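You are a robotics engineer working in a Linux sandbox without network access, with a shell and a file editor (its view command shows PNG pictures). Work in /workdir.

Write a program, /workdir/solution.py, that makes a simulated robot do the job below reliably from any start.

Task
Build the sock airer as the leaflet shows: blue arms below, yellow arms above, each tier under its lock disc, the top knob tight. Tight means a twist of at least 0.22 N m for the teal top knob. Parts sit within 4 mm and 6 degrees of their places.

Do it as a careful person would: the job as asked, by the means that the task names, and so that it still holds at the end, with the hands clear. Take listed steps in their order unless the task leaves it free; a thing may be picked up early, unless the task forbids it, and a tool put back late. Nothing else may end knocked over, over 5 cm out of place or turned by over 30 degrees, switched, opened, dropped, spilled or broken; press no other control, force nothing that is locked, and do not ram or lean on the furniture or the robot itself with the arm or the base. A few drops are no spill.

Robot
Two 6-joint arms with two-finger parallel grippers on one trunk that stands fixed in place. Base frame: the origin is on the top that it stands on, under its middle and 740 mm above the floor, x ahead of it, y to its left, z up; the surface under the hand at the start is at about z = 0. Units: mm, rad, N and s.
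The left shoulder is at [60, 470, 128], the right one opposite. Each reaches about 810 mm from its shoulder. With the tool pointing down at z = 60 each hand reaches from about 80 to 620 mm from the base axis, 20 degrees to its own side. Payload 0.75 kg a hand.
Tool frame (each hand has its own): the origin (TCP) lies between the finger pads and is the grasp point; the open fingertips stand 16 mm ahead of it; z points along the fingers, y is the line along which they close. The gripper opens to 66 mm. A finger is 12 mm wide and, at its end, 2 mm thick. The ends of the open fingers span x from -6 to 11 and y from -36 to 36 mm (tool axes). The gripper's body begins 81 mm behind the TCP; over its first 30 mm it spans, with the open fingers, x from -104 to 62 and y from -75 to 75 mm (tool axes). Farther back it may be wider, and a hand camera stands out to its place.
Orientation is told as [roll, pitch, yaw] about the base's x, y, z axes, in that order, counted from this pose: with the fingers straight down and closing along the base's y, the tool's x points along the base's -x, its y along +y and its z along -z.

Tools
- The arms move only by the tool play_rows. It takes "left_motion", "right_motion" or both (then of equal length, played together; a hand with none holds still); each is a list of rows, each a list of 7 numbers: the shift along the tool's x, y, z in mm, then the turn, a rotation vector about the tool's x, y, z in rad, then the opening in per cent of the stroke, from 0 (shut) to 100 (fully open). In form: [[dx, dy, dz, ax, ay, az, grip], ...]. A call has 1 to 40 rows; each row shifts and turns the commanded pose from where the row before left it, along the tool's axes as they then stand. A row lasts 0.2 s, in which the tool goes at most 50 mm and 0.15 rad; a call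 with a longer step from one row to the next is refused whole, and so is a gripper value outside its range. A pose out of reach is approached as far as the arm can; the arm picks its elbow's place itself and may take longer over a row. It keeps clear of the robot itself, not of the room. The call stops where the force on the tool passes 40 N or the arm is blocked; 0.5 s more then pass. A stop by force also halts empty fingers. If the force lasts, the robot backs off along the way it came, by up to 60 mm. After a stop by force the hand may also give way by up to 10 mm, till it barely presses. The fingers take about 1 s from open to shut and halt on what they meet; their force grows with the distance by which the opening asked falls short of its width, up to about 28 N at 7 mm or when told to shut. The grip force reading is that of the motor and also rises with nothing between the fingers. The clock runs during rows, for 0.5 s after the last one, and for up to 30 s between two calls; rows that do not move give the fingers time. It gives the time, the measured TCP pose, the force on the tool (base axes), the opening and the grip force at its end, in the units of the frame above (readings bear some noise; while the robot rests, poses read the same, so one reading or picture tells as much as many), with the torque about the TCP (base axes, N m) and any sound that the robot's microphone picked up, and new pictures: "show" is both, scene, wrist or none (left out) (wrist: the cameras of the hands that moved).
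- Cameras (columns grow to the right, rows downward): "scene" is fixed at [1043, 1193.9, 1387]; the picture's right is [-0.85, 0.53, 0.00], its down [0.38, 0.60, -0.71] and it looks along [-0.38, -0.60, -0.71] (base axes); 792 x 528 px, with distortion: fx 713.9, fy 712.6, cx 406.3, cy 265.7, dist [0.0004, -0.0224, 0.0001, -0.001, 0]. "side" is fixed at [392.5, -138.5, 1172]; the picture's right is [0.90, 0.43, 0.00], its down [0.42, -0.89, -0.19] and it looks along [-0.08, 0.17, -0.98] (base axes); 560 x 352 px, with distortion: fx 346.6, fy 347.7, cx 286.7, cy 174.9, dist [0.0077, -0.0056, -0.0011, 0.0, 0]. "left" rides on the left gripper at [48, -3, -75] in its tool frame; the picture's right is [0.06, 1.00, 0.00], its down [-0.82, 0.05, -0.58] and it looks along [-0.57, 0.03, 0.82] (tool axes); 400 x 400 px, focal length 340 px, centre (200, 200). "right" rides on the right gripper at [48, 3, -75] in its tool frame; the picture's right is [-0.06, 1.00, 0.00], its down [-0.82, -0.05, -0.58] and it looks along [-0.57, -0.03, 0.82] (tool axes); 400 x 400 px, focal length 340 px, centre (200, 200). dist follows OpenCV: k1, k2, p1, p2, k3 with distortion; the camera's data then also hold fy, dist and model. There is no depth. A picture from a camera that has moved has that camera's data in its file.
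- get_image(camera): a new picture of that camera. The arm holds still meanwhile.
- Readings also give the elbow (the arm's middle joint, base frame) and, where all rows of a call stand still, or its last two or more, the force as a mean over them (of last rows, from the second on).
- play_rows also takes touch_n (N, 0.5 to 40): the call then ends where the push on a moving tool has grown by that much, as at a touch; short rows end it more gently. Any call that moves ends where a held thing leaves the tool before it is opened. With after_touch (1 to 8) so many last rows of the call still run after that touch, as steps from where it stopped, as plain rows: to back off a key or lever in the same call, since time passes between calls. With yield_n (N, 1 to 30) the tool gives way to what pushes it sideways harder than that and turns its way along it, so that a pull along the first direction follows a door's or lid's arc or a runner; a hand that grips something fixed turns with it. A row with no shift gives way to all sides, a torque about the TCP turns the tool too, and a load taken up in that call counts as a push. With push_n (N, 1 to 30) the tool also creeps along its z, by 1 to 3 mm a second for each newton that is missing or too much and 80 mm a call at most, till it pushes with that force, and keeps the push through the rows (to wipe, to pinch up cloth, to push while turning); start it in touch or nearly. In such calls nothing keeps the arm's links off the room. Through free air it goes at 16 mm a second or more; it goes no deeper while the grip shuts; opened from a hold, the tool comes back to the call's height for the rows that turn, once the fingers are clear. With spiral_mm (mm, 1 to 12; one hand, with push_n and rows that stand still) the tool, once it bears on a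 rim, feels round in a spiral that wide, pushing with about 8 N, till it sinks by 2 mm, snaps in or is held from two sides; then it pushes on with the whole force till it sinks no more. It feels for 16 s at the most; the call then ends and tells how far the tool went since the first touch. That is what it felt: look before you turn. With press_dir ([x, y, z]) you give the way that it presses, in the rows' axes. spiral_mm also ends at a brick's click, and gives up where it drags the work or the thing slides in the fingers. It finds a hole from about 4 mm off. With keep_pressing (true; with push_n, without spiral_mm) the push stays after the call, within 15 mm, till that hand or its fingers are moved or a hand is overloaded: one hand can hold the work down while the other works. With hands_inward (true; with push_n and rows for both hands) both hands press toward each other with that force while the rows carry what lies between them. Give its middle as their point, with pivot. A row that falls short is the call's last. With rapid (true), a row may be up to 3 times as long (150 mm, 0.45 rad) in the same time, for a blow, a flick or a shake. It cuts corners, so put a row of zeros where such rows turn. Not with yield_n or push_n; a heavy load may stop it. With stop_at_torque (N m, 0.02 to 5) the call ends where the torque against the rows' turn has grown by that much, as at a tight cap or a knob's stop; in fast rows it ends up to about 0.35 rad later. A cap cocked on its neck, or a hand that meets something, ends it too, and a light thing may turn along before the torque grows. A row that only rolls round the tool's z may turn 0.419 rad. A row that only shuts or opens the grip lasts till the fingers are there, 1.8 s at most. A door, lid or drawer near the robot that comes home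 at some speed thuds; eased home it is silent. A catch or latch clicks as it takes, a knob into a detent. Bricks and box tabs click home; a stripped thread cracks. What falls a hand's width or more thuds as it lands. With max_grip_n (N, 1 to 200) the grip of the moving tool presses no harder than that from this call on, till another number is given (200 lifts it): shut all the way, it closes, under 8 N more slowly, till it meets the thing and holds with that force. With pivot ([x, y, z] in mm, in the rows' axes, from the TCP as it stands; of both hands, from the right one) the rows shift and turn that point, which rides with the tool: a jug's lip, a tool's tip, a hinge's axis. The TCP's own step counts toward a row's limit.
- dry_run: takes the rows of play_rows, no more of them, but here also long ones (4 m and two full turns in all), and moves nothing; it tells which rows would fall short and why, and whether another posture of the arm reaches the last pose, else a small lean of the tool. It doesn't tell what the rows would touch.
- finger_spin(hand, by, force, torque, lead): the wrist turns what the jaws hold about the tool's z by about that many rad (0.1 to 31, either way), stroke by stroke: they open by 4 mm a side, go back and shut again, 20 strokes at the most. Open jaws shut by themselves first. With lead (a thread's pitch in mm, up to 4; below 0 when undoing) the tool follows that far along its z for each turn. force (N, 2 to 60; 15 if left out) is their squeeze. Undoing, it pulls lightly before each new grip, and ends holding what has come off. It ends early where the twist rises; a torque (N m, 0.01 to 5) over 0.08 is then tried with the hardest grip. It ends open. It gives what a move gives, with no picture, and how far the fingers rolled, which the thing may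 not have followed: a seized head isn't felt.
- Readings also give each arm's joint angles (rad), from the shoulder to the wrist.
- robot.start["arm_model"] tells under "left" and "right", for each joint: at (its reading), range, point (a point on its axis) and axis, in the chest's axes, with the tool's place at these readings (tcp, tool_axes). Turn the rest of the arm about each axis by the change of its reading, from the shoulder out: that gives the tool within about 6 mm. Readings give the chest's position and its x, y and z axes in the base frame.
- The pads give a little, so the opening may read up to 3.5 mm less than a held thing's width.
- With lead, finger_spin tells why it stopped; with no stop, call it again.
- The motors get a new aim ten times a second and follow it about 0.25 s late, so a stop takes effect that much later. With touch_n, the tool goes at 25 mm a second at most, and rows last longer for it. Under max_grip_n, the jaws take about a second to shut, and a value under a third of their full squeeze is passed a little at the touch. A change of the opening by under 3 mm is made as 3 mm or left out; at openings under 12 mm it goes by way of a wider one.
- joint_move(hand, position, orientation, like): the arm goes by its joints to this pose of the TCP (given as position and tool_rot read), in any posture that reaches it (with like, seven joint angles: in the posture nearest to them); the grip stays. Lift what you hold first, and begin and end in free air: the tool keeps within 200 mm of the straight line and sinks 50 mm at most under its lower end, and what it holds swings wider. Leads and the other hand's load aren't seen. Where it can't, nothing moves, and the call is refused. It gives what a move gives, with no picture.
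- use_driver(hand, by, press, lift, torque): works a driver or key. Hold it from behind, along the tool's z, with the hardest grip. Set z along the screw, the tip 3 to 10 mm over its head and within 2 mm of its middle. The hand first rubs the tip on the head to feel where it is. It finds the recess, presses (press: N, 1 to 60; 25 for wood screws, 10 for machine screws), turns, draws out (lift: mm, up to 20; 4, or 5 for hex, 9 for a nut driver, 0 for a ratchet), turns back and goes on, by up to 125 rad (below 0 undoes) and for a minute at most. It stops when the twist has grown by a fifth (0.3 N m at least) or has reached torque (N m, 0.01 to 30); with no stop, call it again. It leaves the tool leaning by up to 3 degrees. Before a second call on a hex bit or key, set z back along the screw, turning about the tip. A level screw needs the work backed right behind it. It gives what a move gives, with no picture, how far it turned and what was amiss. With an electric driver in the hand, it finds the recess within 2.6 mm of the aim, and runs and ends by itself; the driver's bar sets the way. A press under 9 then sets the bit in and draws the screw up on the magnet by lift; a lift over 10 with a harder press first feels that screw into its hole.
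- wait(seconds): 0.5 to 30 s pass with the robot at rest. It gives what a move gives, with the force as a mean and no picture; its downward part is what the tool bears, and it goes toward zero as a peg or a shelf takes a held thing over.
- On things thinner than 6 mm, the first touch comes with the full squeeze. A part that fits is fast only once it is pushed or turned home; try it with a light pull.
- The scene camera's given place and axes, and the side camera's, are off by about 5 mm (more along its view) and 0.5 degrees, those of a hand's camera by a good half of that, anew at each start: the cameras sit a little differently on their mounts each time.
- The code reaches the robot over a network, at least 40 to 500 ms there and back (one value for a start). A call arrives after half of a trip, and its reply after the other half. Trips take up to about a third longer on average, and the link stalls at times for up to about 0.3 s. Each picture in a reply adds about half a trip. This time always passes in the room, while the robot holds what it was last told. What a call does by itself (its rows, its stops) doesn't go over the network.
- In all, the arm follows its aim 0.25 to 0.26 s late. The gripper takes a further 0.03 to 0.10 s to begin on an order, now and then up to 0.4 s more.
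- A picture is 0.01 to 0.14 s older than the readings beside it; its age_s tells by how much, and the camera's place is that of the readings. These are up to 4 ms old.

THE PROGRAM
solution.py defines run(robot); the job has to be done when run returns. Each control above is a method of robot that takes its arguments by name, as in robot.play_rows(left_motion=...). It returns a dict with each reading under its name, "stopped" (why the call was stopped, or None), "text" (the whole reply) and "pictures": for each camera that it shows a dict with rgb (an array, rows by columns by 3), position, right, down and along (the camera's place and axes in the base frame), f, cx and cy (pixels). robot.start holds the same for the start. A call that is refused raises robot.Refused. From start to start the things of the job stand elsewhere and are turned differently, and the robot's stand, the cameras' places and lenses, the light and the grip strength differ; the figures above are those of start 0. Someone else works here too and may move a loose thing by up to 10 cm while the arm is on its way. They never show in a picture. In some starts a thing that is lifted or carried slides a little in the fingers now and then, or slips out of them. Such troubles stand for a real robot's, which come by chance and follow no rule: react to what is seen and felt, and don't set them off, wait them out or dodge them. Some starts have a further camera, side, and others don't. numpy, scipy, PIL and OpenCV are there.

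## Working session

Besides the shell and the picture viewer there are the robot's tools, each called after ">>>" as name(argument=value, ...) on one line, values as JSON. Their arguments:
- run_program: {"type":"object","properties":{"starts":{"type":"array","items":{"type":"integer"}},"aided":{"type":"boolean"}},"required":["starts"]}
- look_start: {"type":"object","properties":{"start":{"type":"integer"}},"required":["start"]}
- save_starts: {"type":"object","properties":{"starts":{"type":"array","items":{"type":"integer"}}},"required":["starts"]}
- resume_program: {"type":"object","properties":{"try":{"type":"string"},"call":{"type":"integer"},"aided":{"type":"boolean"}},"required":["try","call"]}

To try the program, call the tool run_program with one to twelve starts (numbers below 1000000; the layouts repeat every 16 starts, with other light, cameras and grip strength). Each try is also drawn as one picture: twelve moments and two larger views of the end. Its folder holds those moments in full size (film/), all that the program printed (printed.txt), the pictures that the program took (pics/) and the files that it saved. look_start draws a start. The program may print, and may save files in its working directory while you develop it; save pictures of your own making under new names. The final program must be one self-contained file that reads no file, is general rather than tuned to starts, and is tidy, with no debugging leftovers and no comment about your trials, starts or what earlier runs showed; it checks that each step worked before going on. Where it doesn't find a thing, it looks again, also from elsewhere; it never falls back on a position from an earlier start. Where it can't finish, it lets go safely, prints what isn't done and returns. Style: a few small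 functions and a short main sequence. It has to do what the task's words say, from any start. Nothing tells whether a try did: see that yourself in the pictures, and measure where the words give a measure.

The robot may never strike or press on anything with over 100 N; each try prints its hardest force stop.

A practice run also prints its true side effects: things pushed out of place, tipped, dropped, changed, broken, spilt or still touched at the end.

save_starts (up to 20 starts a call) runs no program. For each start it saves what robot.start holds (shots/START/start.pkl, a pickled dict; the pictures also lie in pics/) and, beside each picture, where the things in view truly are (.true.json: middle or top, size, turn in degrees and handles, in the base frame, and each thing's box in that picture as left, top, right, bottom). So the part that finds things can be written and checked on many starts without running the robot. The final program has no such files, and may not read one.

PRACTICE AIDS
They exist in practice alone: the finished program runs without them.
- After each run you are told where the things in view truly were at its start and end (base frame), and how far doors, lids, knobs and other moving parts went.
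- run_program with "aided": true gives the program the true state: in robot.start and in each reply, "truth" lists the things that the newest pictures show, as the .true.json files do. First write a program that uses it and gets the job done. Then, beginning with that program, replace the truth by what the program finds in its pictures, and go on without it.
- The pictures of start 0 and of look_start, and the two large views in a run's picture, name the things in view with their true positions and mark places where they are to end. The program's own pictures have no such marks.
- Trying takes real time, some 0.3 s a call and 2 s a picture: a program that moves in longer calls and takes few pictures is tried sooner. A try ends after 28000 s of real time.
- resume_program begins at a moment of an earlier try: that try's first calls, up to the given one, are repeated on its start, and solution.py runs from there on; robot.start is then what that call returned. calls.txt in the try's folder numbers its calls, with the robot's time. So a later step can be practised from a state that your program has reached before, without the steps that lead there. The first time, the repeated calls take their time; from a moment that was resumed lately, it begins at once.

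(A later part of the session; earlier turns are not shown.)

```bash
cd /workdir; cat src/p6_find.py src/p6b_locate.py
```

```text
# ---------------------------------------------------------------- finding the parts

TABLE = np.array([[-180, -600], [560, 620]])
SWEEP = [(200, 0, 0, 10), (390, 70, 70, 10), (340, 330, -60, 0), (270, 500, 140, 20), (190, 260, 0, 15), (10, 220, 100, 0)]
CELL = 2.0
RACK_PITCH = 44


def likeness(view, colour):
    """How well each pixel has this colour, from 0 to 1."""
    def rise(value, low, high):
        return np.clip((value - low) / (high - low), 0, 1)

    r, g, b = np.moveaxis(view.image + 1, -1, 0)
    hue = (g - b) / np.maximum(r - b, 12)
    view.camera.tints.append(np.median(np.r_[hue[(r > 1.25 * b) & (hue < 0.62) & (r > 60)], 0.45]))
    hue = hue - np.percentile(view.camera.tints, 30)
    return {'pale': rise(b / r, 0.74, 0.86) * rise(b / r, 1.45, 1.3) * rise(g, 50, 70),
            'teal': rise(g / r, 1.1, 1.3) * rise(b / g, 1.18, 1.08),
            'blue': rise(b / r, 1.15, 1.35) * rise(b / g, 1.05, 1.15),
            'yellow': rise(hue, 0.14, 0.28) * rise((g - b) / r, 0.15, 0.25) * rise(r / g, 0.9, 1),
            'wood': rise(hue, 0.04, 0.1) * rise(b / r, 0.8, 0.72)}[colour].astype(np.float32)


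def scan(view, shape, rest):
    """Poses, like rest but for place and yaw, where the picture has the shape's colour and size, and whether it shows it all."""
    solid, eye = shape.solids[0], view.camera.pose()
    middle = apply(rest, solid.middle)
    floor = np.stack(np.meshgrid(*[np.arange(*span, CELL) for span in TABLE.T], [middle[2] + solid.half[2] / 2], indexing='ij'), -1)[:, :, 0]
    pixels = view.project(floor, eye)
    shown = clear_of(view.mask, pixels).astype(np.float32)
    colour = view.sample(pixels, likeness(view, shape.colour)) * shown
    steps = np.arange(-(count := int((norm(solid.half[:2]) + solid.radius + 14) / CELL)), count + 1) * CELL
    j, i, wide, high = cv2.boundingRect((cv2.blur(colour, (4, 4)) > 0.5).astype(np.uint8))
    floor, shown, colour = (a[max(0, i - count):i + high + count, max(0, j - count):j + wide + count] for a in (floor, shown, colour))
    patch = np.stack(np.meshgrid(steps, steps, [0], indexing='ij'), -1)[:, :, 0]
    scores, whole, yaws = [], [], [0.0] if solid.radius else np.arange(0, np.pi, (10 if shape is HOLDER else 4) * DEG)
    for yaw in yaws:
        out = Solid(-solid.half - 99 * Z, solid.half + 99 * Z, solid.radius).distance(patch @ spin(2, yaw))
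        core, band = ((a / a.sum()).astype(np.float32) for a in (out < 0, (out > 2) & (out < 12)))
        inner, outer, inner_shown, outer_shown = (cv2.filter2D(a, -1, k, borderType=0) for a in (colour, shown) for k in (core, band))
        scores.append((inner - outer * inner_shown / (outer_shown + 0.01)) / np.sqrt(inner_shown.clip(0.3)))
        whole.append(outer_shown > (0.985 if shape.period > np.pi else 0.7))
    best, found = np.max(scores, 0), []
    peaks = np.argwhere((best > 0.4) & (best == cv2.dilate(best, np.ones((13, 13)))))
    for i, j in sorted(peaks, key=lambda peak: -best[tuple(peak)])[:8]:
        k = np.argmax([score[i, j] for score in scores])
        found.append((best[i, j], pose(floor[i, j] * [1, 1, 0], yaws[k] * Z) @ pose(-middle * [1, 1, 0]) @ rest, whole[k][i, j]))
    return found


def middle_of(shape, T):
    return apply(T, shape.solids[0].middle)


def vacant(belief, shape, T):
    """Whether the middle of a shape at this pose is clear of all that is known."""
    middle = middle_of(shape, T)
    column = middle + np.outer([-20, 0, 20], Z) * (middle[2] > 25)
    return all(other.shape.distance(apply(inv(other.pose()), column)).min() > (-1 if other.shape is ROOM else 14)
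               for other in belief.things + belief.fixtures[:1])


def poles_seen(view, holder, poles):
    """Tries both ways in which the poles may stand on their holder."""
    belief, tries = view.belief, []
    start = belief.mean, belief.cov
    for side in (35, -35):
        belief.mean, belief.cov = (a.copy() for a in start)
        for pole in poles:
            pole.put(pose((side if pole.shape is LONG_POLE else -side, 0, 16)), spread([0.7, 0.7, 0.2], [0.2, 0.2, 3]), holder)
        view.see(poles, 0.4, 6)
        tries.append((min(pole.score[0] for pole in poles), belief.mean, belief.cov, [pole.base for pole in poles]))
    worse, better = sorted(tries, key=lambda t: t[0])
    if better[0] < max(0.45, worse[0] + 0.15):
        return False
    _, belief.mean, belief.cov, bases = better
    for pole, base in zip(poles, bases):
        pole.base = base
    belief.things += poles
    return True


def discover(view, parts):
    """Looks in the picture for those of the parts whose place is not known; returns places worth a better look."""
    belief, leads = view.belief, []
    poles = [part for part in parts if not part.shape.colour and part not in belief.things]
    for shape in dict.fromkeys(part.shape for part in parts if part.shape.colour):
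        missing = [part for part in parts if part.shape is shape and part not in belief.things]
        for score, T, whole in scan(view, shape, pose(50 * Z * (shape.period > np.pi))) if missing else ():
            if missing and vacant(belief, shape, T):
                missing[0].put(T, spread([40, 40, 0.3], [0.3, 0.3, {0: 0, SIXTH: 20}.get(shape.period, 3)]))
                before = belief.mean, belief.cov
                if whole and view.see(missing[:1], 0.5 if shape in (HOLDER, FOOT, DISH, KNOB) else 0.65, 12) and (shape is not HOLDER or poles_seen(view, missing[0], poles)):
                    belief.things.append(missing.pop(0))
                    leads += [(0.4, shape, T @ pose(side * RACK_PITCH * Y)) for side in (1, -1) if shape.period > np.pi]
                else:
                    belief.mean, belief.cov = before
                    leads.append((score, shape, T))
    return leads


def glance(hands, point, *how):
    """A picture of a point by the nearer hand that can take it, with all known things in it measured."""
    for hand in sorted(hands, key=lambda hand: norm(hand.links.shoulder - point)):
        try:
            view = look_at(hand, point, *how)
        except Trouble:
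            continue
        view.see([thing for thing in hand.belief.things if thing.shape.colour])
        return view
    return None


def sweep(hands, lap):
    """Pictures of the whole table; each lap takes them from other sides."""
    for hand, side in zip(hands, (1, -1)):
        for x, y, turn, slant in SWEEP:
            point = np.array([x, side * y, 0.0])
            yield glance([hand], point, 380, slant * DEG, np.arctan2(*(point - hand.links.shoulder)[1::-1]) + side * turn * DEG + 2 * lap)


def follow_up(hands, parts, leads, visited, count):
    """Pictures of the places that are most likely to hold one of the parts that are missing."""
    belief = hands[0].belief
    for _ in range(count):
        leads[:] = [(score, shape, T) for score, shape, T in leads
                    if any(part.shape is shape and part not in belief.things for part in parts) and vacant(belief, shape, T)]
        if leads:
            visits = [sum(norm(middle_of(shape, T) - point) < 30 for point in visited) for _, shape, T in leads]
            k = np.argmax([lead[0] - 0.3 * n for lead, n in zip(leads, visits)])
            _, shape, T = leads.pop(k) if visits[k] else leads[k]
            visited.append(middle_of(shape, T))
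            high = shape is HOLDER
            yield glance(hands, visited[-1] + 70 * high * Z, 330, 20 * DEG * (high or visits[k] > 0), CHANCE.uniform(0, 7) if visits[k] else None)


def search(hands, parts, leads=()):
    """Looks over the table, and closer at all that may be a part, till the place of each part is known. Leads given come first."""
    leads, visited = list(leads), []
    laps = [views for lap in range(3) for views in (sweep(hands, lap), follow_up(hands, parts, leads, visited, 20))]
    for view in itertools.chain(follow_up(hands, parts, leads, visited, 4), *laps):
        leads += discover(view, parts) if view else []
        missing = [part.name for part in parts if part not in hands[0].belief.things]
        if not missing:
            return
    raise Trouble('cannot find the ' + ', '.join(missing))


def orient(hands, arms):
    """Turns each arm's frame so that it begins at the end under which the tab is seen."""
    for arm in arms:
        for attempt in range(6):
            if abs(arm.vote) < 0.3:
                heading = yaw_of(arm.pose()) + np.pi / 2 + np.pi * attempt
                view = glance(hands, middle_of(arm.shape, arm.pose()), 350, 35 * DEG, heading)
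                for other in arms if view else ():
                    other.vote += tab_vote(view, other)
        if abs(arm.vote) < 0.3:
            raise Trouble('cannot tell the ends of a %s apart' % arm.name)
    for arm in arms:
        if arm.vote < 0:
            arm.put(arm.pose() @ pose(2 * arm.shape.solids[0].middle * X, np.pi * Z), spread([1, 1, 0.3], 0.3))
            arm.vote *= -1


def tab_vote(view, arm):
    """Sets the arm's ends by a picture from its side, and tells how much more its first end looks like the tab than the other does."""
    T, eye, bar = arm.pose(), view.camera.pose(), arm.shape.solids[0]
    sight, shifts = unit(apply(inv(T), eye[:3, 3]) - bar.middle), np.arange(-14, 14.1)
    ends = np.array([(side * (bar.half[0] + out), 0, 5) for out in (-4, -2, 2, 4) for side in (-1, 1)]) + bar.middle
    pixels = view.project(apply(T, ends + shifts[:, None, None] * X), eye)
    if arm.score[0] < 0.45 or abs(sight[1]) < 0.4 or not clear_of(view.mask, pixels[8:-8]).all():
        return 0.0
    fits = view.sample(pixels, likeness(view, arm.shape.colour)) @ np.repeat([1, -1], 4)
    shift = shifts[fits > fits.max() - 0.5].mean()
    if abs(shift) > 2:
        arm.put(T := T @ pose(shift * X), spread([1.5, 1, 0.3], 0.3))
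    tab = np.array([(x, 3.7 * np.sign(sight[1]), z) for x in (-2, 0, 2) for z in (-14, -12, -10)])
    patches = [tab, tab * [-1, 1, 1] + 2 * bar.middle * X, tab * [9, 1.2, 0] + bar.middle - Z]
    tones = np.log(view.sample(view.project(apply(T, patches), eye)).mean(1) + 8)
    first, other = norm((tones - 0.8 * tones.mean(1, keepdims=True))[:2] - (tones[2] - 0.8 * tones[2].mean()), axis=1)
    return (other - first) / (other + first + 0.1)


def inspect(hands, part):
    """Measures a part, and its turn, from close by; the shiny ones show well only from some sides."""
    for attempt in range(8):
        part.loosen(spread([2, 2, 0.1], [0.1, 0.1, 15 * (part.shape.period == SIXTH)]))
        glance(hands, part.place() + part.shape.top * Z, 135, (20 + 15 * (attempt % 2)) * DEG, 2.4 * attempt if attempt else None)
        if part.score[0] > 0.72 - 0.03 * attempt:
            return
    raise Trouble('cannot see the %s well' % part.name)

# ---------------------------------------------------------------- finding a part that has fallen or been moved

def rests(shape):
    """The ways in which a shape may come to rest: its turn, how far it may tip about x and y, and points that show from above."""
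    first, upright = shape.solids[0], np.eye(3)
    if shape.period > np.pi:
        points = [line((-6, 0, 5), (2 * first.half[0] - 3, 0, 5), 8), line((0, 0, 0), (0, 0, -22), 5)]
        points += [line(peg.middle + 28 * Z, peg.middle - 12 * Z, 9) for peg in shape.flanks]
        return [(upright, (2, 0.2), np.vstack(points)[:, :3])]
    if shape.colour:
        return [(upright, (0, 0), np.outer([shape.edges[0][0, 2]], Z))]
    return [(upright, (0, 0), np.outer([2 * first.half[2], 2 * first.half[2], shape.top], Z)),
            (spin(1, np.pi / 2) @ spin(2, SIXTH / 2), (0, 0.05), line(0 * Z, shape.top * Z, 10)[:, :3])]


def blobs(view, shape):
    """A map of the spots and ridges that have the shape's colour and thickness and belong to nothing known, with the camera's pose."""
    camera, colour = view.camera, shape.colour or 'pale'
    known = [apply(inv(camera.parent.pose()) @ thing.pose(), solid.skin) for thing in view.belief.near(camera.place(), camera.place(), 350)
             if (thing.shape.colour or 'pale') == colour for solid in thing.shape.solids]
    shown = ~(view.mask | camera.cover(known, 5))
    found, size = likeness(view, colour) * shown, 0.5 * (shape.solids[0].radius or 5)
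    return (cv2.GaussianBlur(found, (0, 0), size) - cv2.GaussianBlur(found, (0, 0), 3 * size) - 0.08) * shown, camera, camera.pose()


def best_rest(shape, maps, ruled_out, turn, tip, points):
    """How well each map shows the pose of this kind that explains them best, and that pose.
    It is sought by its place, height over the table, tips and yaw."""
    centre, corners = points.mean(0), shape.skin[ConvexHull(shape.skin).vertices]

    def poses(state):
        T = np.tile(np.eye(4), (len(state), 1, 1))
        T[:, :3, :3] = R = spin(2, state[:, 5]) @ spin(1, state[:, 4]) @ spin(0, state[:, 3]) @ turn
        T[:, :3, 3] = np.c_[state[:, :2] - (R @ centre)[:, :2], abs(state[:, 2]) - (R[:, 2] @ corners.T).min(1)]
        return T

    def fits(state):
        placed = apply(poses(state), points)
        banned = np.any([other.distance(placed.mean(1)) < 0 for other in ruled_out], 0)
        shown = [cv2.remap(found, camera.project(placed, eye).astype(np.float32), None, cv2.INTER_LINEAR) for found, camera, eye in maps]
        return np.mean(shown, 2) - banned - abs(state[:, 2]) / 2000

    states = []
    for found, camera, eye in maps:
        odds = found.clip(0).ravel().astype(float) ** 2 + 1e-9
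        pixels = np.c_[np.unravel_index(CHANCE.choice(len(odds), 6000, p=odds / odds.sum()), found.shape)[::-1]]
        state = CHANCE.normal(size=(len(pixels), 6)) * [0, 0, 20, *tip, 9]
        state[::5, 2] *= 6
        probes = apply(poses(state), CHANCE.choice(points, (len(state), 1)))[:, 0]
        rays = np.c_[(pixels - camera.centre) / camera.focal, np.ones(len(pixels))] @ eye[:3, :3].T
        state[:, :2] = (eye[:3, 3] + rays * ((probes[:, 2:] - eye[2, 3]) / rays[:, 2:]) - probes)[:, :2]
        states.append(state[np.argsort(-fits(state).sum(0))[:600 // len(maps)]])
    state = np.vstack(states)
    for size in np.geomspace(1, 0.06, 30):
        tries = state[:, None] + CHANCE.normal(size=(len(state), 10, 6)) * [6, 6, 6, tip[0] / 6, tip[1] / 3, 0.1] * np.linspace(0, size, 10)[:, None]
        scores = fits(tries.reshape(-1, 6)).sum(0).reshape(len(state), -1)
        state = tries[np.arange(len(state)), scores.argmax(1)][np.argsort(-scores.max(1))[:int(20 + 0.85 * len(state))]]
    return fits(state[:1])[:, 0], poses(state[:1])[0]


def verify(hands, part, T):
    """Whether the part's edges, seen from several sides, bear out that it rests about at T."""
    hexed = part.shape.period == SIXTH
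    part.put(T, spread(5, [2, 2, 20 * (T[2, 2] > 0.7)] if hexed else [5, 5, 5 * (part.shape.period > 0)]))
    part.belief.fixtures.append(Fixture(part.shape, T))
    seen = 0
    for k in range(6):
        point = middle_of(part.shape, part.pose()) + 60 * Z * (not part.shape.colour) * T[2, 2]
        view = glance(hands, point, np.clip(270 - 0.4 * point[2], 135, 230), 25 * DEG, 2.4 * k + part.failures)
        seen += len(view.see([part], 0.55 if part.shape.colour else 0.45)) if view else 0
        if seen == 3 or k - seen == 2:
            break
    part.belief.fixtures.pop()
    return seen >= 2


def locate(hands, part):
    """Finds a part however it lies: where it was to rest, or else farther and farther round its last place."""
    point = last = middle_of(part.shape, part.pose()) * [1, 1, 0] + 20 * Z
    rest = part.pose() if part.rest is None else part.rest
    if norm((middle_of(part.shape, rest) - last)[:2]) < 40 and verify(hands, part, rest):
        return part.belief.things.append(part)
    maps, ruled_out, follows, explored = [], [ROOM], 0, 0
    for k in range(36):
        if view := glance(hands, point, 380, 22 * DEG * (k > 0), 2.4 * k if k else None):
            maps = maps[-7:] + [blobs(view, part.shape)]
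        if maps:
            fits, T = max((best_rest(part.shape, maps, ruled_out, *rest) for rest in rests(part.shape)), key=lambda best: best[0].sum())
            point, follows = middle_of(part.shape, T), follows + 1
            note('LOCATE', fits, point, np.arccos(T[2, 2]) / DEG)
            if (fits > 0.1).sum() > 2:
                if verify(hands, part, T):
                    return part.belief.things.append(part)
                ruled_out.append(drum(25, 0, 400, at=point[:2]))
        if not maps or fits.sum() < 0.15 or follows > 3:
            follows, explored = 0, explored + 1
            point = (last + spin(2, 2.4 * explored) @ X * 100 * explored ** 0.5).clip([-50, -550, 0], [480, 550, 99])
    part.put(pose(last), 0)
    raise Trouble('cannot find the ' + part.name)
```

```bash
cd /workdir; cat src/p7_skills.py
```

```text
# ---------------------------------------------------------------- taking and placing

PAD = np.array([3, 0, 12.0])
RISE = 45
TAB = 22
TWIST = 0.33
LEANS = np.array([-30, -20, -10, 0, 10, 20, 30, 40, 50]) * DEG


def copies(shape):
    """The turns that leave a shape as it was."""
    return np.array([pose(turn=angle * Z) for angle in np.arange(0, 6.28, shape.period or 15 * DEG)])


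@functools.cache
def grasps(shape):
    """Ways to hold a shape: the tool's poses in its frame, and what each costs."""
    def clear(lean):
        return 1.2 + 4.5 * np.cos(lean) + 5.1 * abs(np.sin(lean))

    if shape.period > np.pi:
        ways = [((out, 0, shape.grip), tool_turn(yaw, lean), lean, out / 40 + 0.4 * (yaw == 0))
                for out, yaw, lean in itertools.product((16, 24, 34, 46, 60), (np.pi, 0), LEANS)]
        ways += [((out, side * (clear(lean) - 5), 5), spin(0, -side * np.pi / 2) @ tool_turn(yaw, lean), lean, 1 + 0.5 * (out < 30))
                 for out, side, yaw, lean in itertools.product((16, 57), (1, -1), (np.pi, 0), LEANS[1:6:2])]
        ways += [((0, 3 * side, -15), spin(0, -side * angle * DEG) @ tool_turn(-side * facing * np.pi / 2, 0), 0, 1)
                 for side in (1, -1) for angle, facing in ((45, 1), (50, 1), (55, 1), (55, -1), (135, 1), (135, -1))]
    elif shape.colour:
        ways = [((0, 0, max(shape.grip, clear(lean))), tool_turn(yaw, lean), lean, 0)
                for yaw in (np.arange(4) * 15 * DEG if shape is HUB else [SIXTH / 2]) for lean in LEANS]
    else:
        ways = [((0, 0, shape.grip if lean < 35 * DEG else 2 * shape.solids[0].half[2] + 18), tool_turn(SIXTH / 2, lean), lean, 0)
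                for lean in (*LEANS, 70 * DEG, 100 * DEG)]
    return (np.array([pose(place, turn) @ pose(-PAD) for place, turn, _, _ in ways]),
            np.array([cost + 2 * (lean - 0.15) ** 2 for _, _, lean, cost in ways]))


def opening_for(shape):
    return min(66, shape.width + 18)


def ease(hand, part, T, heights, opening, least):
    """For each grasp: the least strain of holding the part at T and above it, and the turn of the part that gives it."""
    turns, poses = copies(part.shape), grasps(part.shape)[0]
    tools = (T @ turns[:, None] @ poses).reshape(-1, 4, 4)
    cost = np.zeros(len(tools))
    for height in heights:
        ok = np.isfinite(cost)
        cost[ok] += strain(hand, raised(tools[ok], height), opening, least - part.failures / 2, skip=[part], load=False) / len(heights)
    cost = cost.reshape(len(turns), -1)
    if part.shape is KNOB and T[2, 3] > 100:
        cost = sum(np.roll(cost, k, 0) for k in range(-2, 3)) / 3
    return cost.min(0), turns[cost.argmin(0)]


def taking(hand, part, start):
    return ease(hand, part, start, (5, RISE), opening_for(part.shape), 3)


def placing(hand, part, goal, depth):
    return ease(hand, part, goal, (5, depth + 20), min(66, part.shape.width + 8), 2)


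def plan(hands, part, start, goal, depth=20):
    """The best hand and grasp for taking a part from a start to a goal, with their cost and the turn of the goal that goes with them."""
    poses, costs = grasps(part.shape)
    plans = []
    for hand in hands:
        (at_start, start_turns), (at_goal, goal_turns) = taking(hand, part, start), placing(hand, part, goal, depth)
        k = np.argmin(total := costs + at_start + at_goal + CHANCE.uniform(0, 0.4 * part.failures, len(costs)))
        plans.append((total[k], hand, start_turns[k] @ poses[k], goal_turns[k] @ inv(start_turns[k])))
    return min(plans, key=lambda plan: plan[0])


def best_arm(hands, arms, goals):
    """The arm for the first goal, such that the other arms can still go to the other goals."""
    at_start = np.array([[taking(hand, arm, arm.pose())[0] for hand in hands] for arm in arms])
    at_goal = np.array([[placing(hand, arms[0], goal, TAB)[0] for hand in hands] for goal in goals])
    table = (at_goal[:, None] + at_start + grasps(arms[0].shape)[1]).min((2, 3)).clip(0, 50)
    table[0] += 0.02 * np.arange(len(arms))
    return arms[linear_sum_assignment(table)[1][0]]


def confirm(view, part, doubt, wide, about=np.eye(4)):
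    """Measures a part that should be in view, with a wider search if it does not fit at once."""
    for more in (doubt, wide):
        part.loosen(more, about)
        if view.see([part], 0.4 if part.shape is KNOB or not part.shape.colour and part.failures else 0.55):
            return True
    return False


def astray(part):
    """How far a part that rests somewhere may be from where it is thought to be, along and about the base's axes."""
    return spread([4, 4, 0.3], [0.3, 0.3, 15 if part.shape.period == SIXTH and part.pose()[2, 2] > 0.7 else 3 * (part.shape.period > 0)])


def grab(hand, part, grasp):
    """Looks at a part from close by and grips it."""
    hand.opening = 66
    travel(hand, raised(part.pose() @ grasp, 60))
    for height, share in ((28, 1), (14, 0.2)):
        if not confirm(hand.look(), part, share * astray(part), astray(part), level(part.pose())):
            raise Trouble('the %s is not where it was' % part.name)
        hand.opening = opening_for(part.shape)
        hand.reach(raised(part.pose() @ grasp, height), 1.5)
    hand.reach(part.pose() @ grasp, 1.3, 8, PAD, 1)
    show(hand, 'at grasp', part.pose() @ grasp)
    hand.grip(0)
    if abs(hand.width - part.shape.width) > 3:
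        raise Trouble('the fingers missed the %s' % part.name)
    part.hold, part.home, part.rest = grasp @ pose(PAD), (part.local(), part.parent), part.pose()
    miss = inv(hand.pose() @ pose(PAD)) @ part.pose() @ part.hold
    part.put(pose(PAD + miss[:3, 3] * [1, 0, 1], turn_of(miss) * Y) @ inv(part.hold), spread([0.7, 0.3, 0.7], [0.4, 0.5, 0.7]) * (1 + (part.failures > 0)), hand, part.hold)
    hand.held = part


def lift(hand, rise=RISE):
    hand.glide(raised(hand.pose(), rise), 15)
    show(hand, 'lifted')
    check_hold(hand, hand.look())


def check_hold(hand, view):
    """Measures how the held part sits between the fingers."""
    part, was = hand.held, hand.held.local()
    if abs(hand.width - part.shape.width) > 3.5 or not confirm(view, part, spread([0.3, 0, 0.3], [0, 0.2, 0]), spread([5, 0.5, 5], [0.5, 8, 1]), part.hold):
        raise Trouble('lost hold of the ' + part.name)
    d = inv(was @ part.hold) @ part.local() @ part.hold; note('HOLD', part.name, d[:3, 3], turn_of(d) / DEG)


def peek(hand, T, thing):
    """A picture from a pose near T at which the held part hides little of the thing."""
    part, yaw = hand.held, np.arctan2(T[1, 0], T[0, 0])
    shifts = np.array(list(itertools.product(np.arange(-60, 31, 10), np.arange(-50, 51, 10), (0, 20, 45, 80))), float)
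    poses = np.array([moved(T, shift) for shift in shifts @ spin(2, yaw).T])
    eyes, points = poses @ hand.camera.local(), apply(thing.pose(), thing.shape.edges[-1][:, :3])
    shown = clear_of(hand.camera.cover(hand.fingers()), hand.camera.project(points, eyes))
    back, wider = inv(poses @ part.local()), points + 2 * unit((points - thing.place()) * [1, 1, 0])
    shown &= ~part.shape.hides(apply(back, wider), (back @ eyes)[:, None, :3, 3])
    cost = strain(hand, poses, hand.width, 6) + 5 * (1 - shown.mean(1)) + norm(shifts, axis=1) / 60
    if np.isinf(cost.min()):
        raise Trouble('no place to look from')
    note('peek', shifts[cost.argmin()], shown.mean(1)[cost.argmin()])
    travel(hand, poses[cost.argmin()])
    return hand.look()


def let_go(hand, rise):
    hand.held = None
    hand.grip(min(66, hand.width + 9))
    hand.glide(raised(back := hand.pose() @ pose(-14 * Z), rise - 10), 12, via=back)


def lower(hand, goal, depth):
    """Lowers the held part from above its guides, wriggling where it sticks; returns how far above the goal it has stopped."""
    back, tip = inv(hand.held.local()), apply(hand.held.local(), hand.held.shape.skin.min(0) * Z * (hand.held.shape.period > np.pi) / 2)

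    def height():
        return hand.miss(goal @ back, tip)[2]

    for stage, within in ((depth + 15, 4), (depth + 9, 4), (depth + 3.5, 0.7)):
        hand.reach(raised(goal, stage) @ back, within, 6, tip, 0.2)
        note('   stage', stage, hand.miss(raised(goal, stage) @ back, tip))
    wriggles = 0
    while stage > -3 and wriggles < 3:
        stage = max(min(stage, height()) - (8 if stage > depth - 14 else 20), -3)
        hand.glide(raised(goal, stage) @ back, 5)
        note('   stage %.1f' % stage, hand.miss(raised(goal, stage) @ back, tip), hand.force)
        while height() > max(stage + 4.5, 3) and wriggles < 3:
            wriggles, stage, angles = wriggles + 1, height() - 6, np.linspace(0, 4 * np.pi, 17)[1:]
            swing = np.sin(angles / 4) * (0.8 + 0.7 * wriggles)
            hand.follow([moved(goal, [s * np.cos(a), s * np.sin(a), stage], s * np.sin(1.5 * a) * 2 * DEG * Z) @ back for a, s in zip(angles, swing)])
            note('   WRIGGLE %.1f' % stage, hand.miss(raised(goal, stage) @ back, tip), hand.force)
    return height()


def guides_of(base):
    """The base and its nearest neighbours, which help to tell where it is."""
    return [base] + [thing for thing in base.belief.things if thing is base.parent or thing.parent is base and thing.shape.period < np.pi][-2:]


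def insert(hand, base, seat, depth):
    """Puts the held part onto its seat on the base; the two first meet at this depth above the seat."""
    part, guides = hand.held, guides_of(base)
    for attempt in range(4):
        above = raised(base.pose() @ seat, depth + 20) @ inv(part.local())
        view = peek(hand, above, guides[0])
        check_hold(hand, view)
        if not confirm(view, guides[0], spread([0.3, 0.3, 0.1], [0.2, 0.2, 0.5]), spread([3, 3, 0.5], [0.5, 0.5, 8])):
            raise Trouble('cannot see the ' + guides[0].name)
        view.see(guides[1:], 0.6)
        travel(hand, raised(base.pose() @ seat, depth + 20) @ inv(part.local()))
        part.rest = base.pose() @ seat
        left = lower(hand, part.rest, depth)
        if left < 3 and part.shape is not KNOB:
            view = hand.look()
            if not view.see([part], 0.45):
                check_hold(hand, view)
            left = (part.place() - apply(base.pose(), seat[:3, 3]))[2] - 0.5
        if left < 3:
            break
        hand.glide(raised(hand.pose(), depth + 20 - left), 6)
    else:
        raise Trouble('the %s does not go in' % part.name)
    note('SEATED', part.name, left, attempt)


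def release(hand, base, seat, depth):
    """Lets go of a part on its seat, and looks whether it has stayed there."""
    part, arm = hand.held, hand.held.shape.period > np.pi
    droop = pose(9 * X, 4 * DEG * Y) @ pose(-9 * X) if arm else np.eye(4)
    part.put(seat @ droop, spread([0.5, 0.5, 0.7], [0.5, 1.5 if arm else 0.5, 2 * (part.shape.period > 0)]), base)
    let_go(hand, max(depth + 10, 50))
    seen = hand.look().see([part] + guides_of(base))
    d = inv(seat @ droop) @ part.local(); note('RESULT', part.name, d[:3, 3], turn_of(d) / DEG)
    if part not in seen or gap(part.local(), seat)[0] > 4:
        raise Trouble('the %s has not stayed on its seat' % part.name)


def swing(hand, goal):
    """The angles between which the hand can turn the held part about its axis at the goal."""
    ends, skip = [], [thing for thing in hand.belief.things if thing.shape in (DISC, SHORT_POLE)]
    for angles in np.outer([1, -1], np.arange(25)) * 5 * DEG:
        poses = np.array([goal @ pose(turn=angle * Z) @ inv(hand.held.local()) for angle in angles])
        ends.append(angles[np.cumprod(strain(hand, poses, 44, 2, skip=skip, load=False)[1:] < 1.3).sum()])
    return ends


def screw(hand, seat):
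    """Turns the knob down its thread, stroke by stroke, until it bears the twist beyond what the wrist's friction reads."""
    knob, goal = hand.held, seat @ pose(turn=yaw_of(inv(seat) @ hand.held.pose()) * Z)
    back, (first, last), knob.home, wrings = inv(knob.local()), swing(hand, goal), None, 0

    def turn(start, end, **options):
        height = max(0, 6 - 0.2 * sum(angle for angle, _ in knob.strokes)) - (end < start - 2 * DEG)
        angles = np.linspace(start, end, 2 + int(abs(end - start) / (5 * DEG)))[1:]
        stopped = hand.follow([raised(goal, height) @ pose(turn=angle * Z) @ back for angle in angles], **options)
        return stopped, yaw_of(inv(goal) @ knob.pose())

    note('swing', first / DEG, last / DEG)
    turn(0, first)
    while len(knob.strokes) < 120 and first - last > 32 * DEG:
        stopped, angle = turn(first, last + 12 * DEG, learn=0.2, stop_at_torque=0.25)
        knob.strokes.append((first - angle, hand.torque[2]))
        turned, idle, twists = np.sum(knob.strokes, 0)[0], np.median(knob.strokes, 0)[1], [0, 0]
        note('stroke', turned / DEG, stopped, hand.miss(goal @ pose(turn=angle * Z) @ back, PAD), hand.force, hand.torque, hand.width)
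        for aim in angle - np.arange(1, 13) * DEG if stopped or hand.torque[2] > idle + 0.12 else ():
            _, angle = turn(aim + DEG, aim)
            twists.append(hand.torque[2] - idle)
            note('   wring', angle / DEG, hand.torque, hand.force, hand.width)
            if np.mean(twists[-3:]) > max(TWIST - 0.015 * wrings, 0.25):
                if turned < 5 * np.pi:
                    raise Trouble('the knob jams on its thread')
                turn(angle, angle + 18 * DEG)
                note('   eased', yaw_of(inv(goal) @ hand.held.pose()) / DEG, hand.torque)
                turn(angle + 18 * DEG, angle + 13 * DEG)
                return
        wrings += max(twists) > 0.15
        hand.grip(44)
        turn(angle, first, learn=0.4)
        hand.grip(0)
        if abs(hand.width - KNOB.width) > 3.5:
            raise Trouble('lost hold of the knob')
    raise Trouble('the knob does not get tight')


def leave(hand, T):
    """Lets go of a part that rests as it would at T, but for its place and yaw."""
    part, here = hand.held, hand.held.pose()
    T = moved(T, (here - T)[:3, 3] * [1, 1, 0], yaw_of(here @ inv(T)) * Z)
    part.put(T, astray(part) / 2, about=level(T))
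    part.rest = T
    let_go(hand, RISE)
    if not confirm(hand.look(), part, spread(0, 0), astray(part), level(T)):
        raise Trouble('the %s is not where it was put' % part.name)


def set_down(hand, T):
    back = inv(hand.held.local())
    travel(hand, raised(T, 40) @ back)
    for stage in (16, 5):
        hand.reach(raised(T, stage) @ back, 1.5, 8, PAD, 0.5)
    hand.glide(raised(T, -2) @ back, 4)
    show(hand, 'set down', T @ back)
    leave(hand, T)


def pick(hands, part, goal, depth):
    """Grips the part so that it can go to the goal; returns the hand and the turn of the goal that suits it."""
    for hand in hands:
        if not hand.aim_known:
            park(hand)
    cost, hand, grasp, turn = plan(hands, part, part.pose(), goal, depth)
    note('PLAN', part.name, hand.side, cost, grasp[:3, 3], np.arccos(-grasp[2, 2]) / DEG, grasp[:3, 0])
    if np.isinf(cost):
        raise Trouble('no way to move the ' + part.name)
    grab(hand, part, grasp)
    return hand, turn


def move(hands, part, goal):
    hand, turn = pick(hands, part, goal, 20)
    lift(hand)
    set_down(hand, goal @ turn)


def slide(hands, part, goal):
    """Slides a part that is too heavy to carry over the table, bearing a little of its weight."""
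    hand, _ = pick(hands, part, goal, 20)
    aim = raised(hand.pose(), 4)
    for _ in range(12):
        shift, turn = (goal[:3, 3] - part.place()) * [1, 1, 0], wrap(yaw_of(goal) - yaw_of(part.pose()), part.shape.period)
        share = min(0.8, 20 / (norm(shift) + 1), 0.15 / (abs(turn) + 0.01))
        if norm(shift) < 5 and abs(turn) < 1.5 * DEG or gap(aim, hand.pose())[0] > 45:
            break
        last, aim = aim, moved(aim, share * shift, share * turn * Z)
        hand.follow([between(last, aim, k / 5) for k in range(1, 6)])
        show(hand, 'slid', aim)
    hand.glide(raised(hand.pose(), 1))
    show(hand, 'eased')
    leave(hand, goal)


def room_at(belief, points, skip):
    """How far points over the table are from everything that stands on it."""
    solids = [(inv(thing.pose()), solid) for thing in belief.things + belief.fixtures if thing not in skip for solid in thing.shape.solids]
    columns = points[..., None, :] * [1, 1, 0] + np.outer([12, 30], Z)
    return np.min([solid.distance(apply(back, columns)).min(-1) for back, solid in solids if solid is not ROOM.solids[0]], 0)


def free_spots(part, site, turn):
    """Poses on the table, turned thus and by some yaw, that are clear of the site and of other things; the nearest come first."""
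    belief, skin = part.belief, part.shape.skin @ turn.T
    marks = [middle_of(thing.shape, thing.pose()) for thing in belief.things + belief.fixtures[1:]]
    spots = np.array([pose((x, y, -skin[:, 2].min()), spin(2, CHANCE.uniform(0, 7) * (part.shape.period > 0)) @ turn)
                      for x in range(-60, 500, 15) for y in range(-480, 481, 15)])
    rim = apply(spots, part.shape.skin[ConvexHull(skin[:, :2]).vertices[::1 + int(part.shape.solids[0].radius / 15)]])
    rim = np.concatenate([rim, (rim + np.roll(rim, 1, 1)) / 2, rim.mean(1, keepdims=True)], 1)
    ok = np.any([rim[..., 0] < x + 25 - 0.1 * abs(rim[..., 1] - y) for x, y, _ in marks], 0).all(1) & (norm((rim - site)[..., :2], axis=2) > 230).all(1)
    spots = spots[ok][room_at(belief, rim[ok], [part]).min(1) > 32]
    return spots[np.argsort(norm(spots[:, :3, 3] - part.place(), axis=1))]


def best_spot(hands, part, goal):
    """A free pose on the table to which the part can be taken, and from which it can go on to the goal or else be stood up."""
    lying = [spin(0, np.pi / 2), spin(0, -np.pi / 2)] if part.shape.period > np.pi else [rest[0] for rest in rests(part.shape)[1:]]
    for turns in ([np.eye(3)], lying):
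        options = []
        for turn in turns:
            spots = free_spots(part, goal[:3, 3], turn)
            for k, spot in enumerate(spots[::1 + len(spots) // 60]):
                onward = pose((*spot[:2, 3], -part.shape.skin[:, 2].min()), yaw_of(spot) * Z) if turns is lying else goal
                if np.isfinite(cost := plan(hands, part, part.pose(), spot)[0]):
                    options.append((cost + plan(hands, part, spot, onward)[0] + k / 40, len(options), spot))
        if options and np.isfinite(min(options)[0]):
            return min(options)[2]
    raise Trouble('no way to move the ' + part.name)


def put_aside(hands, part, goal):
    move(hands, part, best_spot(hands, part, goal))


def mount(hands, part, base, seat, depth):
    """Takes a part to its seat, by way of the table if no grasp suits both ends. After a slip it may be on its guides already."""
    off = inv(base.pose() @ seat) @ part.pose()
    guided = norm(off[:2, 3]) < 5 and off[2, 3] < depth + 5 and off[2, 2] > 0.9
    if guided and off[2, 3] < 3 and part.shape is not KNOB:
        return part.put(seat @ off, spread(0.7, 1), base)
    for _ in range(0 if guided else 2):
        if np.isinf(plan(hands, part, part.pose(), base.pose() @ seat, depth)[0]):
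            put_aside(hands, part, base.pose() @ seat)
    hand, turn = pick(hands, part, base.pose() @ seat, depth)
    if part.shape is not KNOB:
        lift(hand, max(RISE, guided * (depth + 20 - off[2, 3])))
        insert(hand, base, seat @ turn, depth)
    else:
        if not guided:
            lift(hand)
            insert(hand, base, raised(seat @ turn, 5), depth - 5)
            part.strokes = []
        screw(hand, base.pose() @ seat)
    release(hand, base, seat @ turn, depth)
```

```bash
cd /workdir; cat src/p8_main.py; cat dev/ex12.py dev/ck.sh
```

```text
# ---------------------------------------------------------------- the job

KIT = (('foot', FOOT, 1), ('dish', DISH, 1), ('long pole', LONG_POLE, 1), ('short pole', SHORT_POLE, 1), ('hub', HUB, 2), ('lock disc', DISC, 2),
       ('knob', KNOB, 1), ('blue arm', BLUE_ARM, 6), ('yellow arm', YELLOW_ARM, 6), ('pole holder', HOLDER, 1))
SMALL = (HUB, DISC, KNOB)


def two_hands(robot):
    belief = Belief()
    hands = [Hand(robot, belief, side) for side in ('left', 'right')]
    hands[0].other, hands[1].other = hands[::-1]
    return hands


def survey(hands, kit):
    """Finds all the parts."""
    belief = hands[0].belief
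    belief.fixtures = [Fixture(ROOM), Fixture(UNSEEN)]
    for hand in hands:
        hand.jump(raised(hand.pose(), 270 - hand.pose()[2, 3]))
    for hand in hands:
        park(hand)
    search(hands, sum(kit.values(), []))
    belief.fixtures.pop()
    for shape in (BLUE_ARM, YELLOW_ARM):
        orient(hands, kit[shape])
        slab = Shape([], [Solid((-10, -30, -50), (2 * shape.solids[0].half[0], 30, -26))])
        belief.fixtures += [Fixture(slab, arm.pose()) for arm in kit[shape]]


def leaflet(hands, kit):
    """The leaflet's steps: the part, what it goes on, its seat there and the depth of the fit."""
    (foot,), (dish,), (long,), (short,) = (kit[shape] for shape in (FOOT, DISH, LONG_POLE, SHORT_POLE))
    yield dish, foot, pose(22 * Z), 40
    for tier, (pole, base, height, shape) in enumerate(((long, foot, 34, BLUE_ARM), (short, long, 160, YELLOW_ARM))):
        hub, body, end = kit[HUB][tier], pole.shape.solids[0].half[2] * 2, pole.shape.top
        yield pole, base, pose(height * Z), base.shape.top + 2 - height
        yield hub, pole, pose(body * Z), end + 2 - body
        while arms := [arm for arm in kit[shape] if arm.parent is not hub]:
            slots = free_slots(hands, hub, kit[shape])
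            yield best_arm(hands, arms, [hub.pose() @ slot for slot in slots]), hub, slots[0], TAB
        yield kit[DISC][tier], pole, pose((body + 35) * Z), end + 2 - body - 35
    yield kit[KNOB][0], short, pose(132 * Z), 14


def free_slots(hands, hub, arms):
    """The hub's empty slots; those farthest from the hand that brings the arms come first."""
    slots = [pose(turn=k * SIXTH * Z) @ pose((18.85, 0, 24)) for k in range(6)]
    slots = [slot for slot in slots if not any(arm.parent is hub and gap(arm.local(), slot)[0] < 9 for arm in arms)]
    shoulder = min((hand.links.shoulder for hand in hands), key=lambda shoulder: sum(norm(shoulder - arm.place()) for arm in arms))
    return sorted(slots, key=lambda slot: -norm(apply(hub.pose(), slot[:3, 3]) - shoulder))


def nearest_first(kit, point):
    for parts in kit.values():
        parts.sort(key=lambda part: norm((part.place() - point)[:2]))


def in_the_way(kit, point):
    """The small parts that would lie under the airer at this point."""
    swept = kit[FOOT][0].belief.near(kit[FOOT][0].place(), point, 70)
    return [part for shape in SMALL for part in kit[shape] if norm((part.place() - point)[:2]) < (160 if part is kit[HUB][0] else 245)
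            or part in swept and norm(part.place() - point) < norm(part.place() - kit[FOOT][0].place()) + 20]


def rehearse(hands, kit, site):
    """What it would cost to build the airer with its foot at this pose."""
    belief, parts = hands[0].belief, sum(kit.values(), [])
    before = belief.mean.copy(), belief.cov.copy(), belief.things, [(part.base, part.parent) for part in parts]
    nearest_first(kit, site[:3, 3])
    costs = [0.3 * len(in_the_way(kit, site[:3, 3]))]
    belief.things = [thing for thing in belief.things if thing.shape not in SMALL]
    kit[FOOT][0].put(site, 0)
    for part, base, seat, depth in leaflet(hands, kit):
        if part.shape in SMALL:
            belief.things.append(part)
        else:
            costs.append(min(12, plan(hands, part, part.pose(), base.pose() @ seat, depth)[0]))
        part.put(seat, 0, base)
    belief.mean, belief.cov, belief.things, places = before
    for part, (base, parent) in zip(parts, places):
        part.base, part.parent = base, parent
    note('site', site[:2, 3], round(yaw_of(site) / DEG), np.round(costs, 1), sum(costs))
    return sum(costs)


def choose_site(hands, kit):
    """The pose of the foot at which both hands can best reach all that they have to."""
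    here, skip = kit[FOOT][0].pose(), kit[FOOT] + [part for shape in SMALL for part in kit[shape]]
    points = [np.array([x, y, 0.0]) for x in (175, 205) for y in (-40, -10, 20, 50, 80)]
    sites = [here] + [pose(point, SIXTH / 2 * Z) for point in points if room_at(hands[0].belief, point, skip) > 115]
    site = min(sites, key=lambda site: rehearse(hands, kit, site) + 1.5 * (site is not here))
    nearest_first(kit, site[:3, 3])
    return site


def free_hand(hand):
    """Takes what the hand still holds back to where it came from, or else lets go, and draws back. Tells whether the part is back."""
    part = hand.held
    if part and part.home and abs(hand.width - part.shape.width) < 3.5 and part.failures < 4:
        local, parent = part.home
        hand.glide(raised(hand.pose(), 20))
        if parent:
            insert(hand, parent, local, 26)
            release(hand, parent, local, 26)
        else:
            set_down(hand, local)
        return True
    if part:
        part.put(part.pose(), 0)
        let_go(hand, 50)
    elif not hand.parked:
        hand.grip(min(66, hand.width + 9))
        hand.glide(raised(hand.pose(), 30))
    return False


def recover(hands, part):
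    """After a step has failed: frees the hands and finds the part again."""
    if not any([free_hand(hand) for hand in hands]):
        part.belief.things = [thing for thing in part.belief.things if thing is not part]
        note('GONE', part.name, part.place())
        if part.shape is FOOT:
            search(hands, [part], [(0.5, FOOT, part.pose())])
        else:
            locate(hands, part)
        note('FOUND', part.place(), np.arccos(part.pose()[2, 2]) / DEG); tshow(part.name.split()[-1])


def persist(action, hands, part, *how):
    """Does something with a part; if that fails, finds the part anew and tries again."""
    for part.failures in range(7):
        try:
            if part.failures:
                recover(hands, part)
            return action(hands, part, *how)
        except Trouble as trouble:
            note('TROUBLE', trouble); tshow(None)
            print('Trouble:', trouble)
    raise Trouble('gave up on the ' + part.name)


def prepare(hands, kit):
    """Clears a site for the airer and stands the foot there."""
    foot = kit[FOOT][0]
    persist(inspect, hands, foot)
    site = choose_site(hands, kit)
    for part in in_the_way(kit, site[:3, 3]):
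        persist(put_aside, hands, part, raised(site, 200))
    for _ in range(3):
        note('FOOT', foot.place(), yaw_of(foot.pose()) / DEG, site[:3, 3], yaw_of(site) / DEG); tshow('foot')
        if norm(foot.place() - site[:3, 3]) > 9 or abs(wrap(yaw_of(foot.pose()) - yaw_of(site), SIXTH)) > 5 * DEG:
            persist(slide, hands, foot, site)
            persist(inspect, hands, foot)


def withdraw(hands):
    """Leaves both hands empty and clear of the airer."""
    for hand in hands:
        for _ in range(3):
            with contextlib.suppress(Trouble, hand.robot.Refused):
                if hand.held:
                    hand.held.failures = 3 + (hand.held.failures == 3)
                    free_hand(hand)
                if not hand.parked:
                    park(hand)


def run(robot):
    hands, done = two_hands(robot), []
    kit = {shape: [Thing(hands[0].belief, name, shape, np.eye(4), spread(0, 0)) for _ in range(count)] for name, shape, count in KIT}
    try:
        survey(hands, kit)
        prepare(hands, kit)
        for part, base, seat, depth in leaflet(hands, kit):
            persist(mount, hands, part, base, seat, depth)
            done.append(part)
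        print('The airer is built and its knob is tight.')
    except (Trouble, robot.Refused) as trouble:
        left = [part.name for _, shape, _ in KIT[1:-1] for part in kit[shape] if part not in done]
        print('Not finished: %s. Still to be fitted: %s.' % (trouble, ', '.join(left)))
    withdraw(hands)

def run(robot):
    robot=Recorder(robot); t0=time.process_time()
    try:
        if CK: hands,kit,done=restore(CK,robot)
        else:
            hands=two_hands(robot)
            kit = {shape: [Thing(hands[0].belief, name, shape, np.eye(4), spread(0, 0)) for _ in range(count)] for name, shape, count in KIT}
            survey(hands,kit); done=-1; checkpoint((hands,kit,done))
        if done<0 and LAST>=0:
            prepare(hands,kit); done=0; checkpoint((hands,kit,done)); tshow('foot')
        for s in leaflet(hands,kit):
            if done>=LAST: break
            if s[0].parent is s[1]: continue
            persist(mount,hands,*s); done+=1; checkpoint((hands,kit,done))
        note('DONE')
    except Trouble as e: print(e); note('FAILED',e)
    withdraw(hands)
    note('cpu',time.process_time()-t0)
#!/bin/bash
# ck.sh exfile checkpoint|None extra
cd /workdir; bash dev/build.sh dbg.py $1
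if [ "$2" = None ]; then echo "CK=None" >> solution.py; else echo "CK='/workdir/runs/$2.pkl'" >> solution.py; fi
echo "$3" >> solution.py
```

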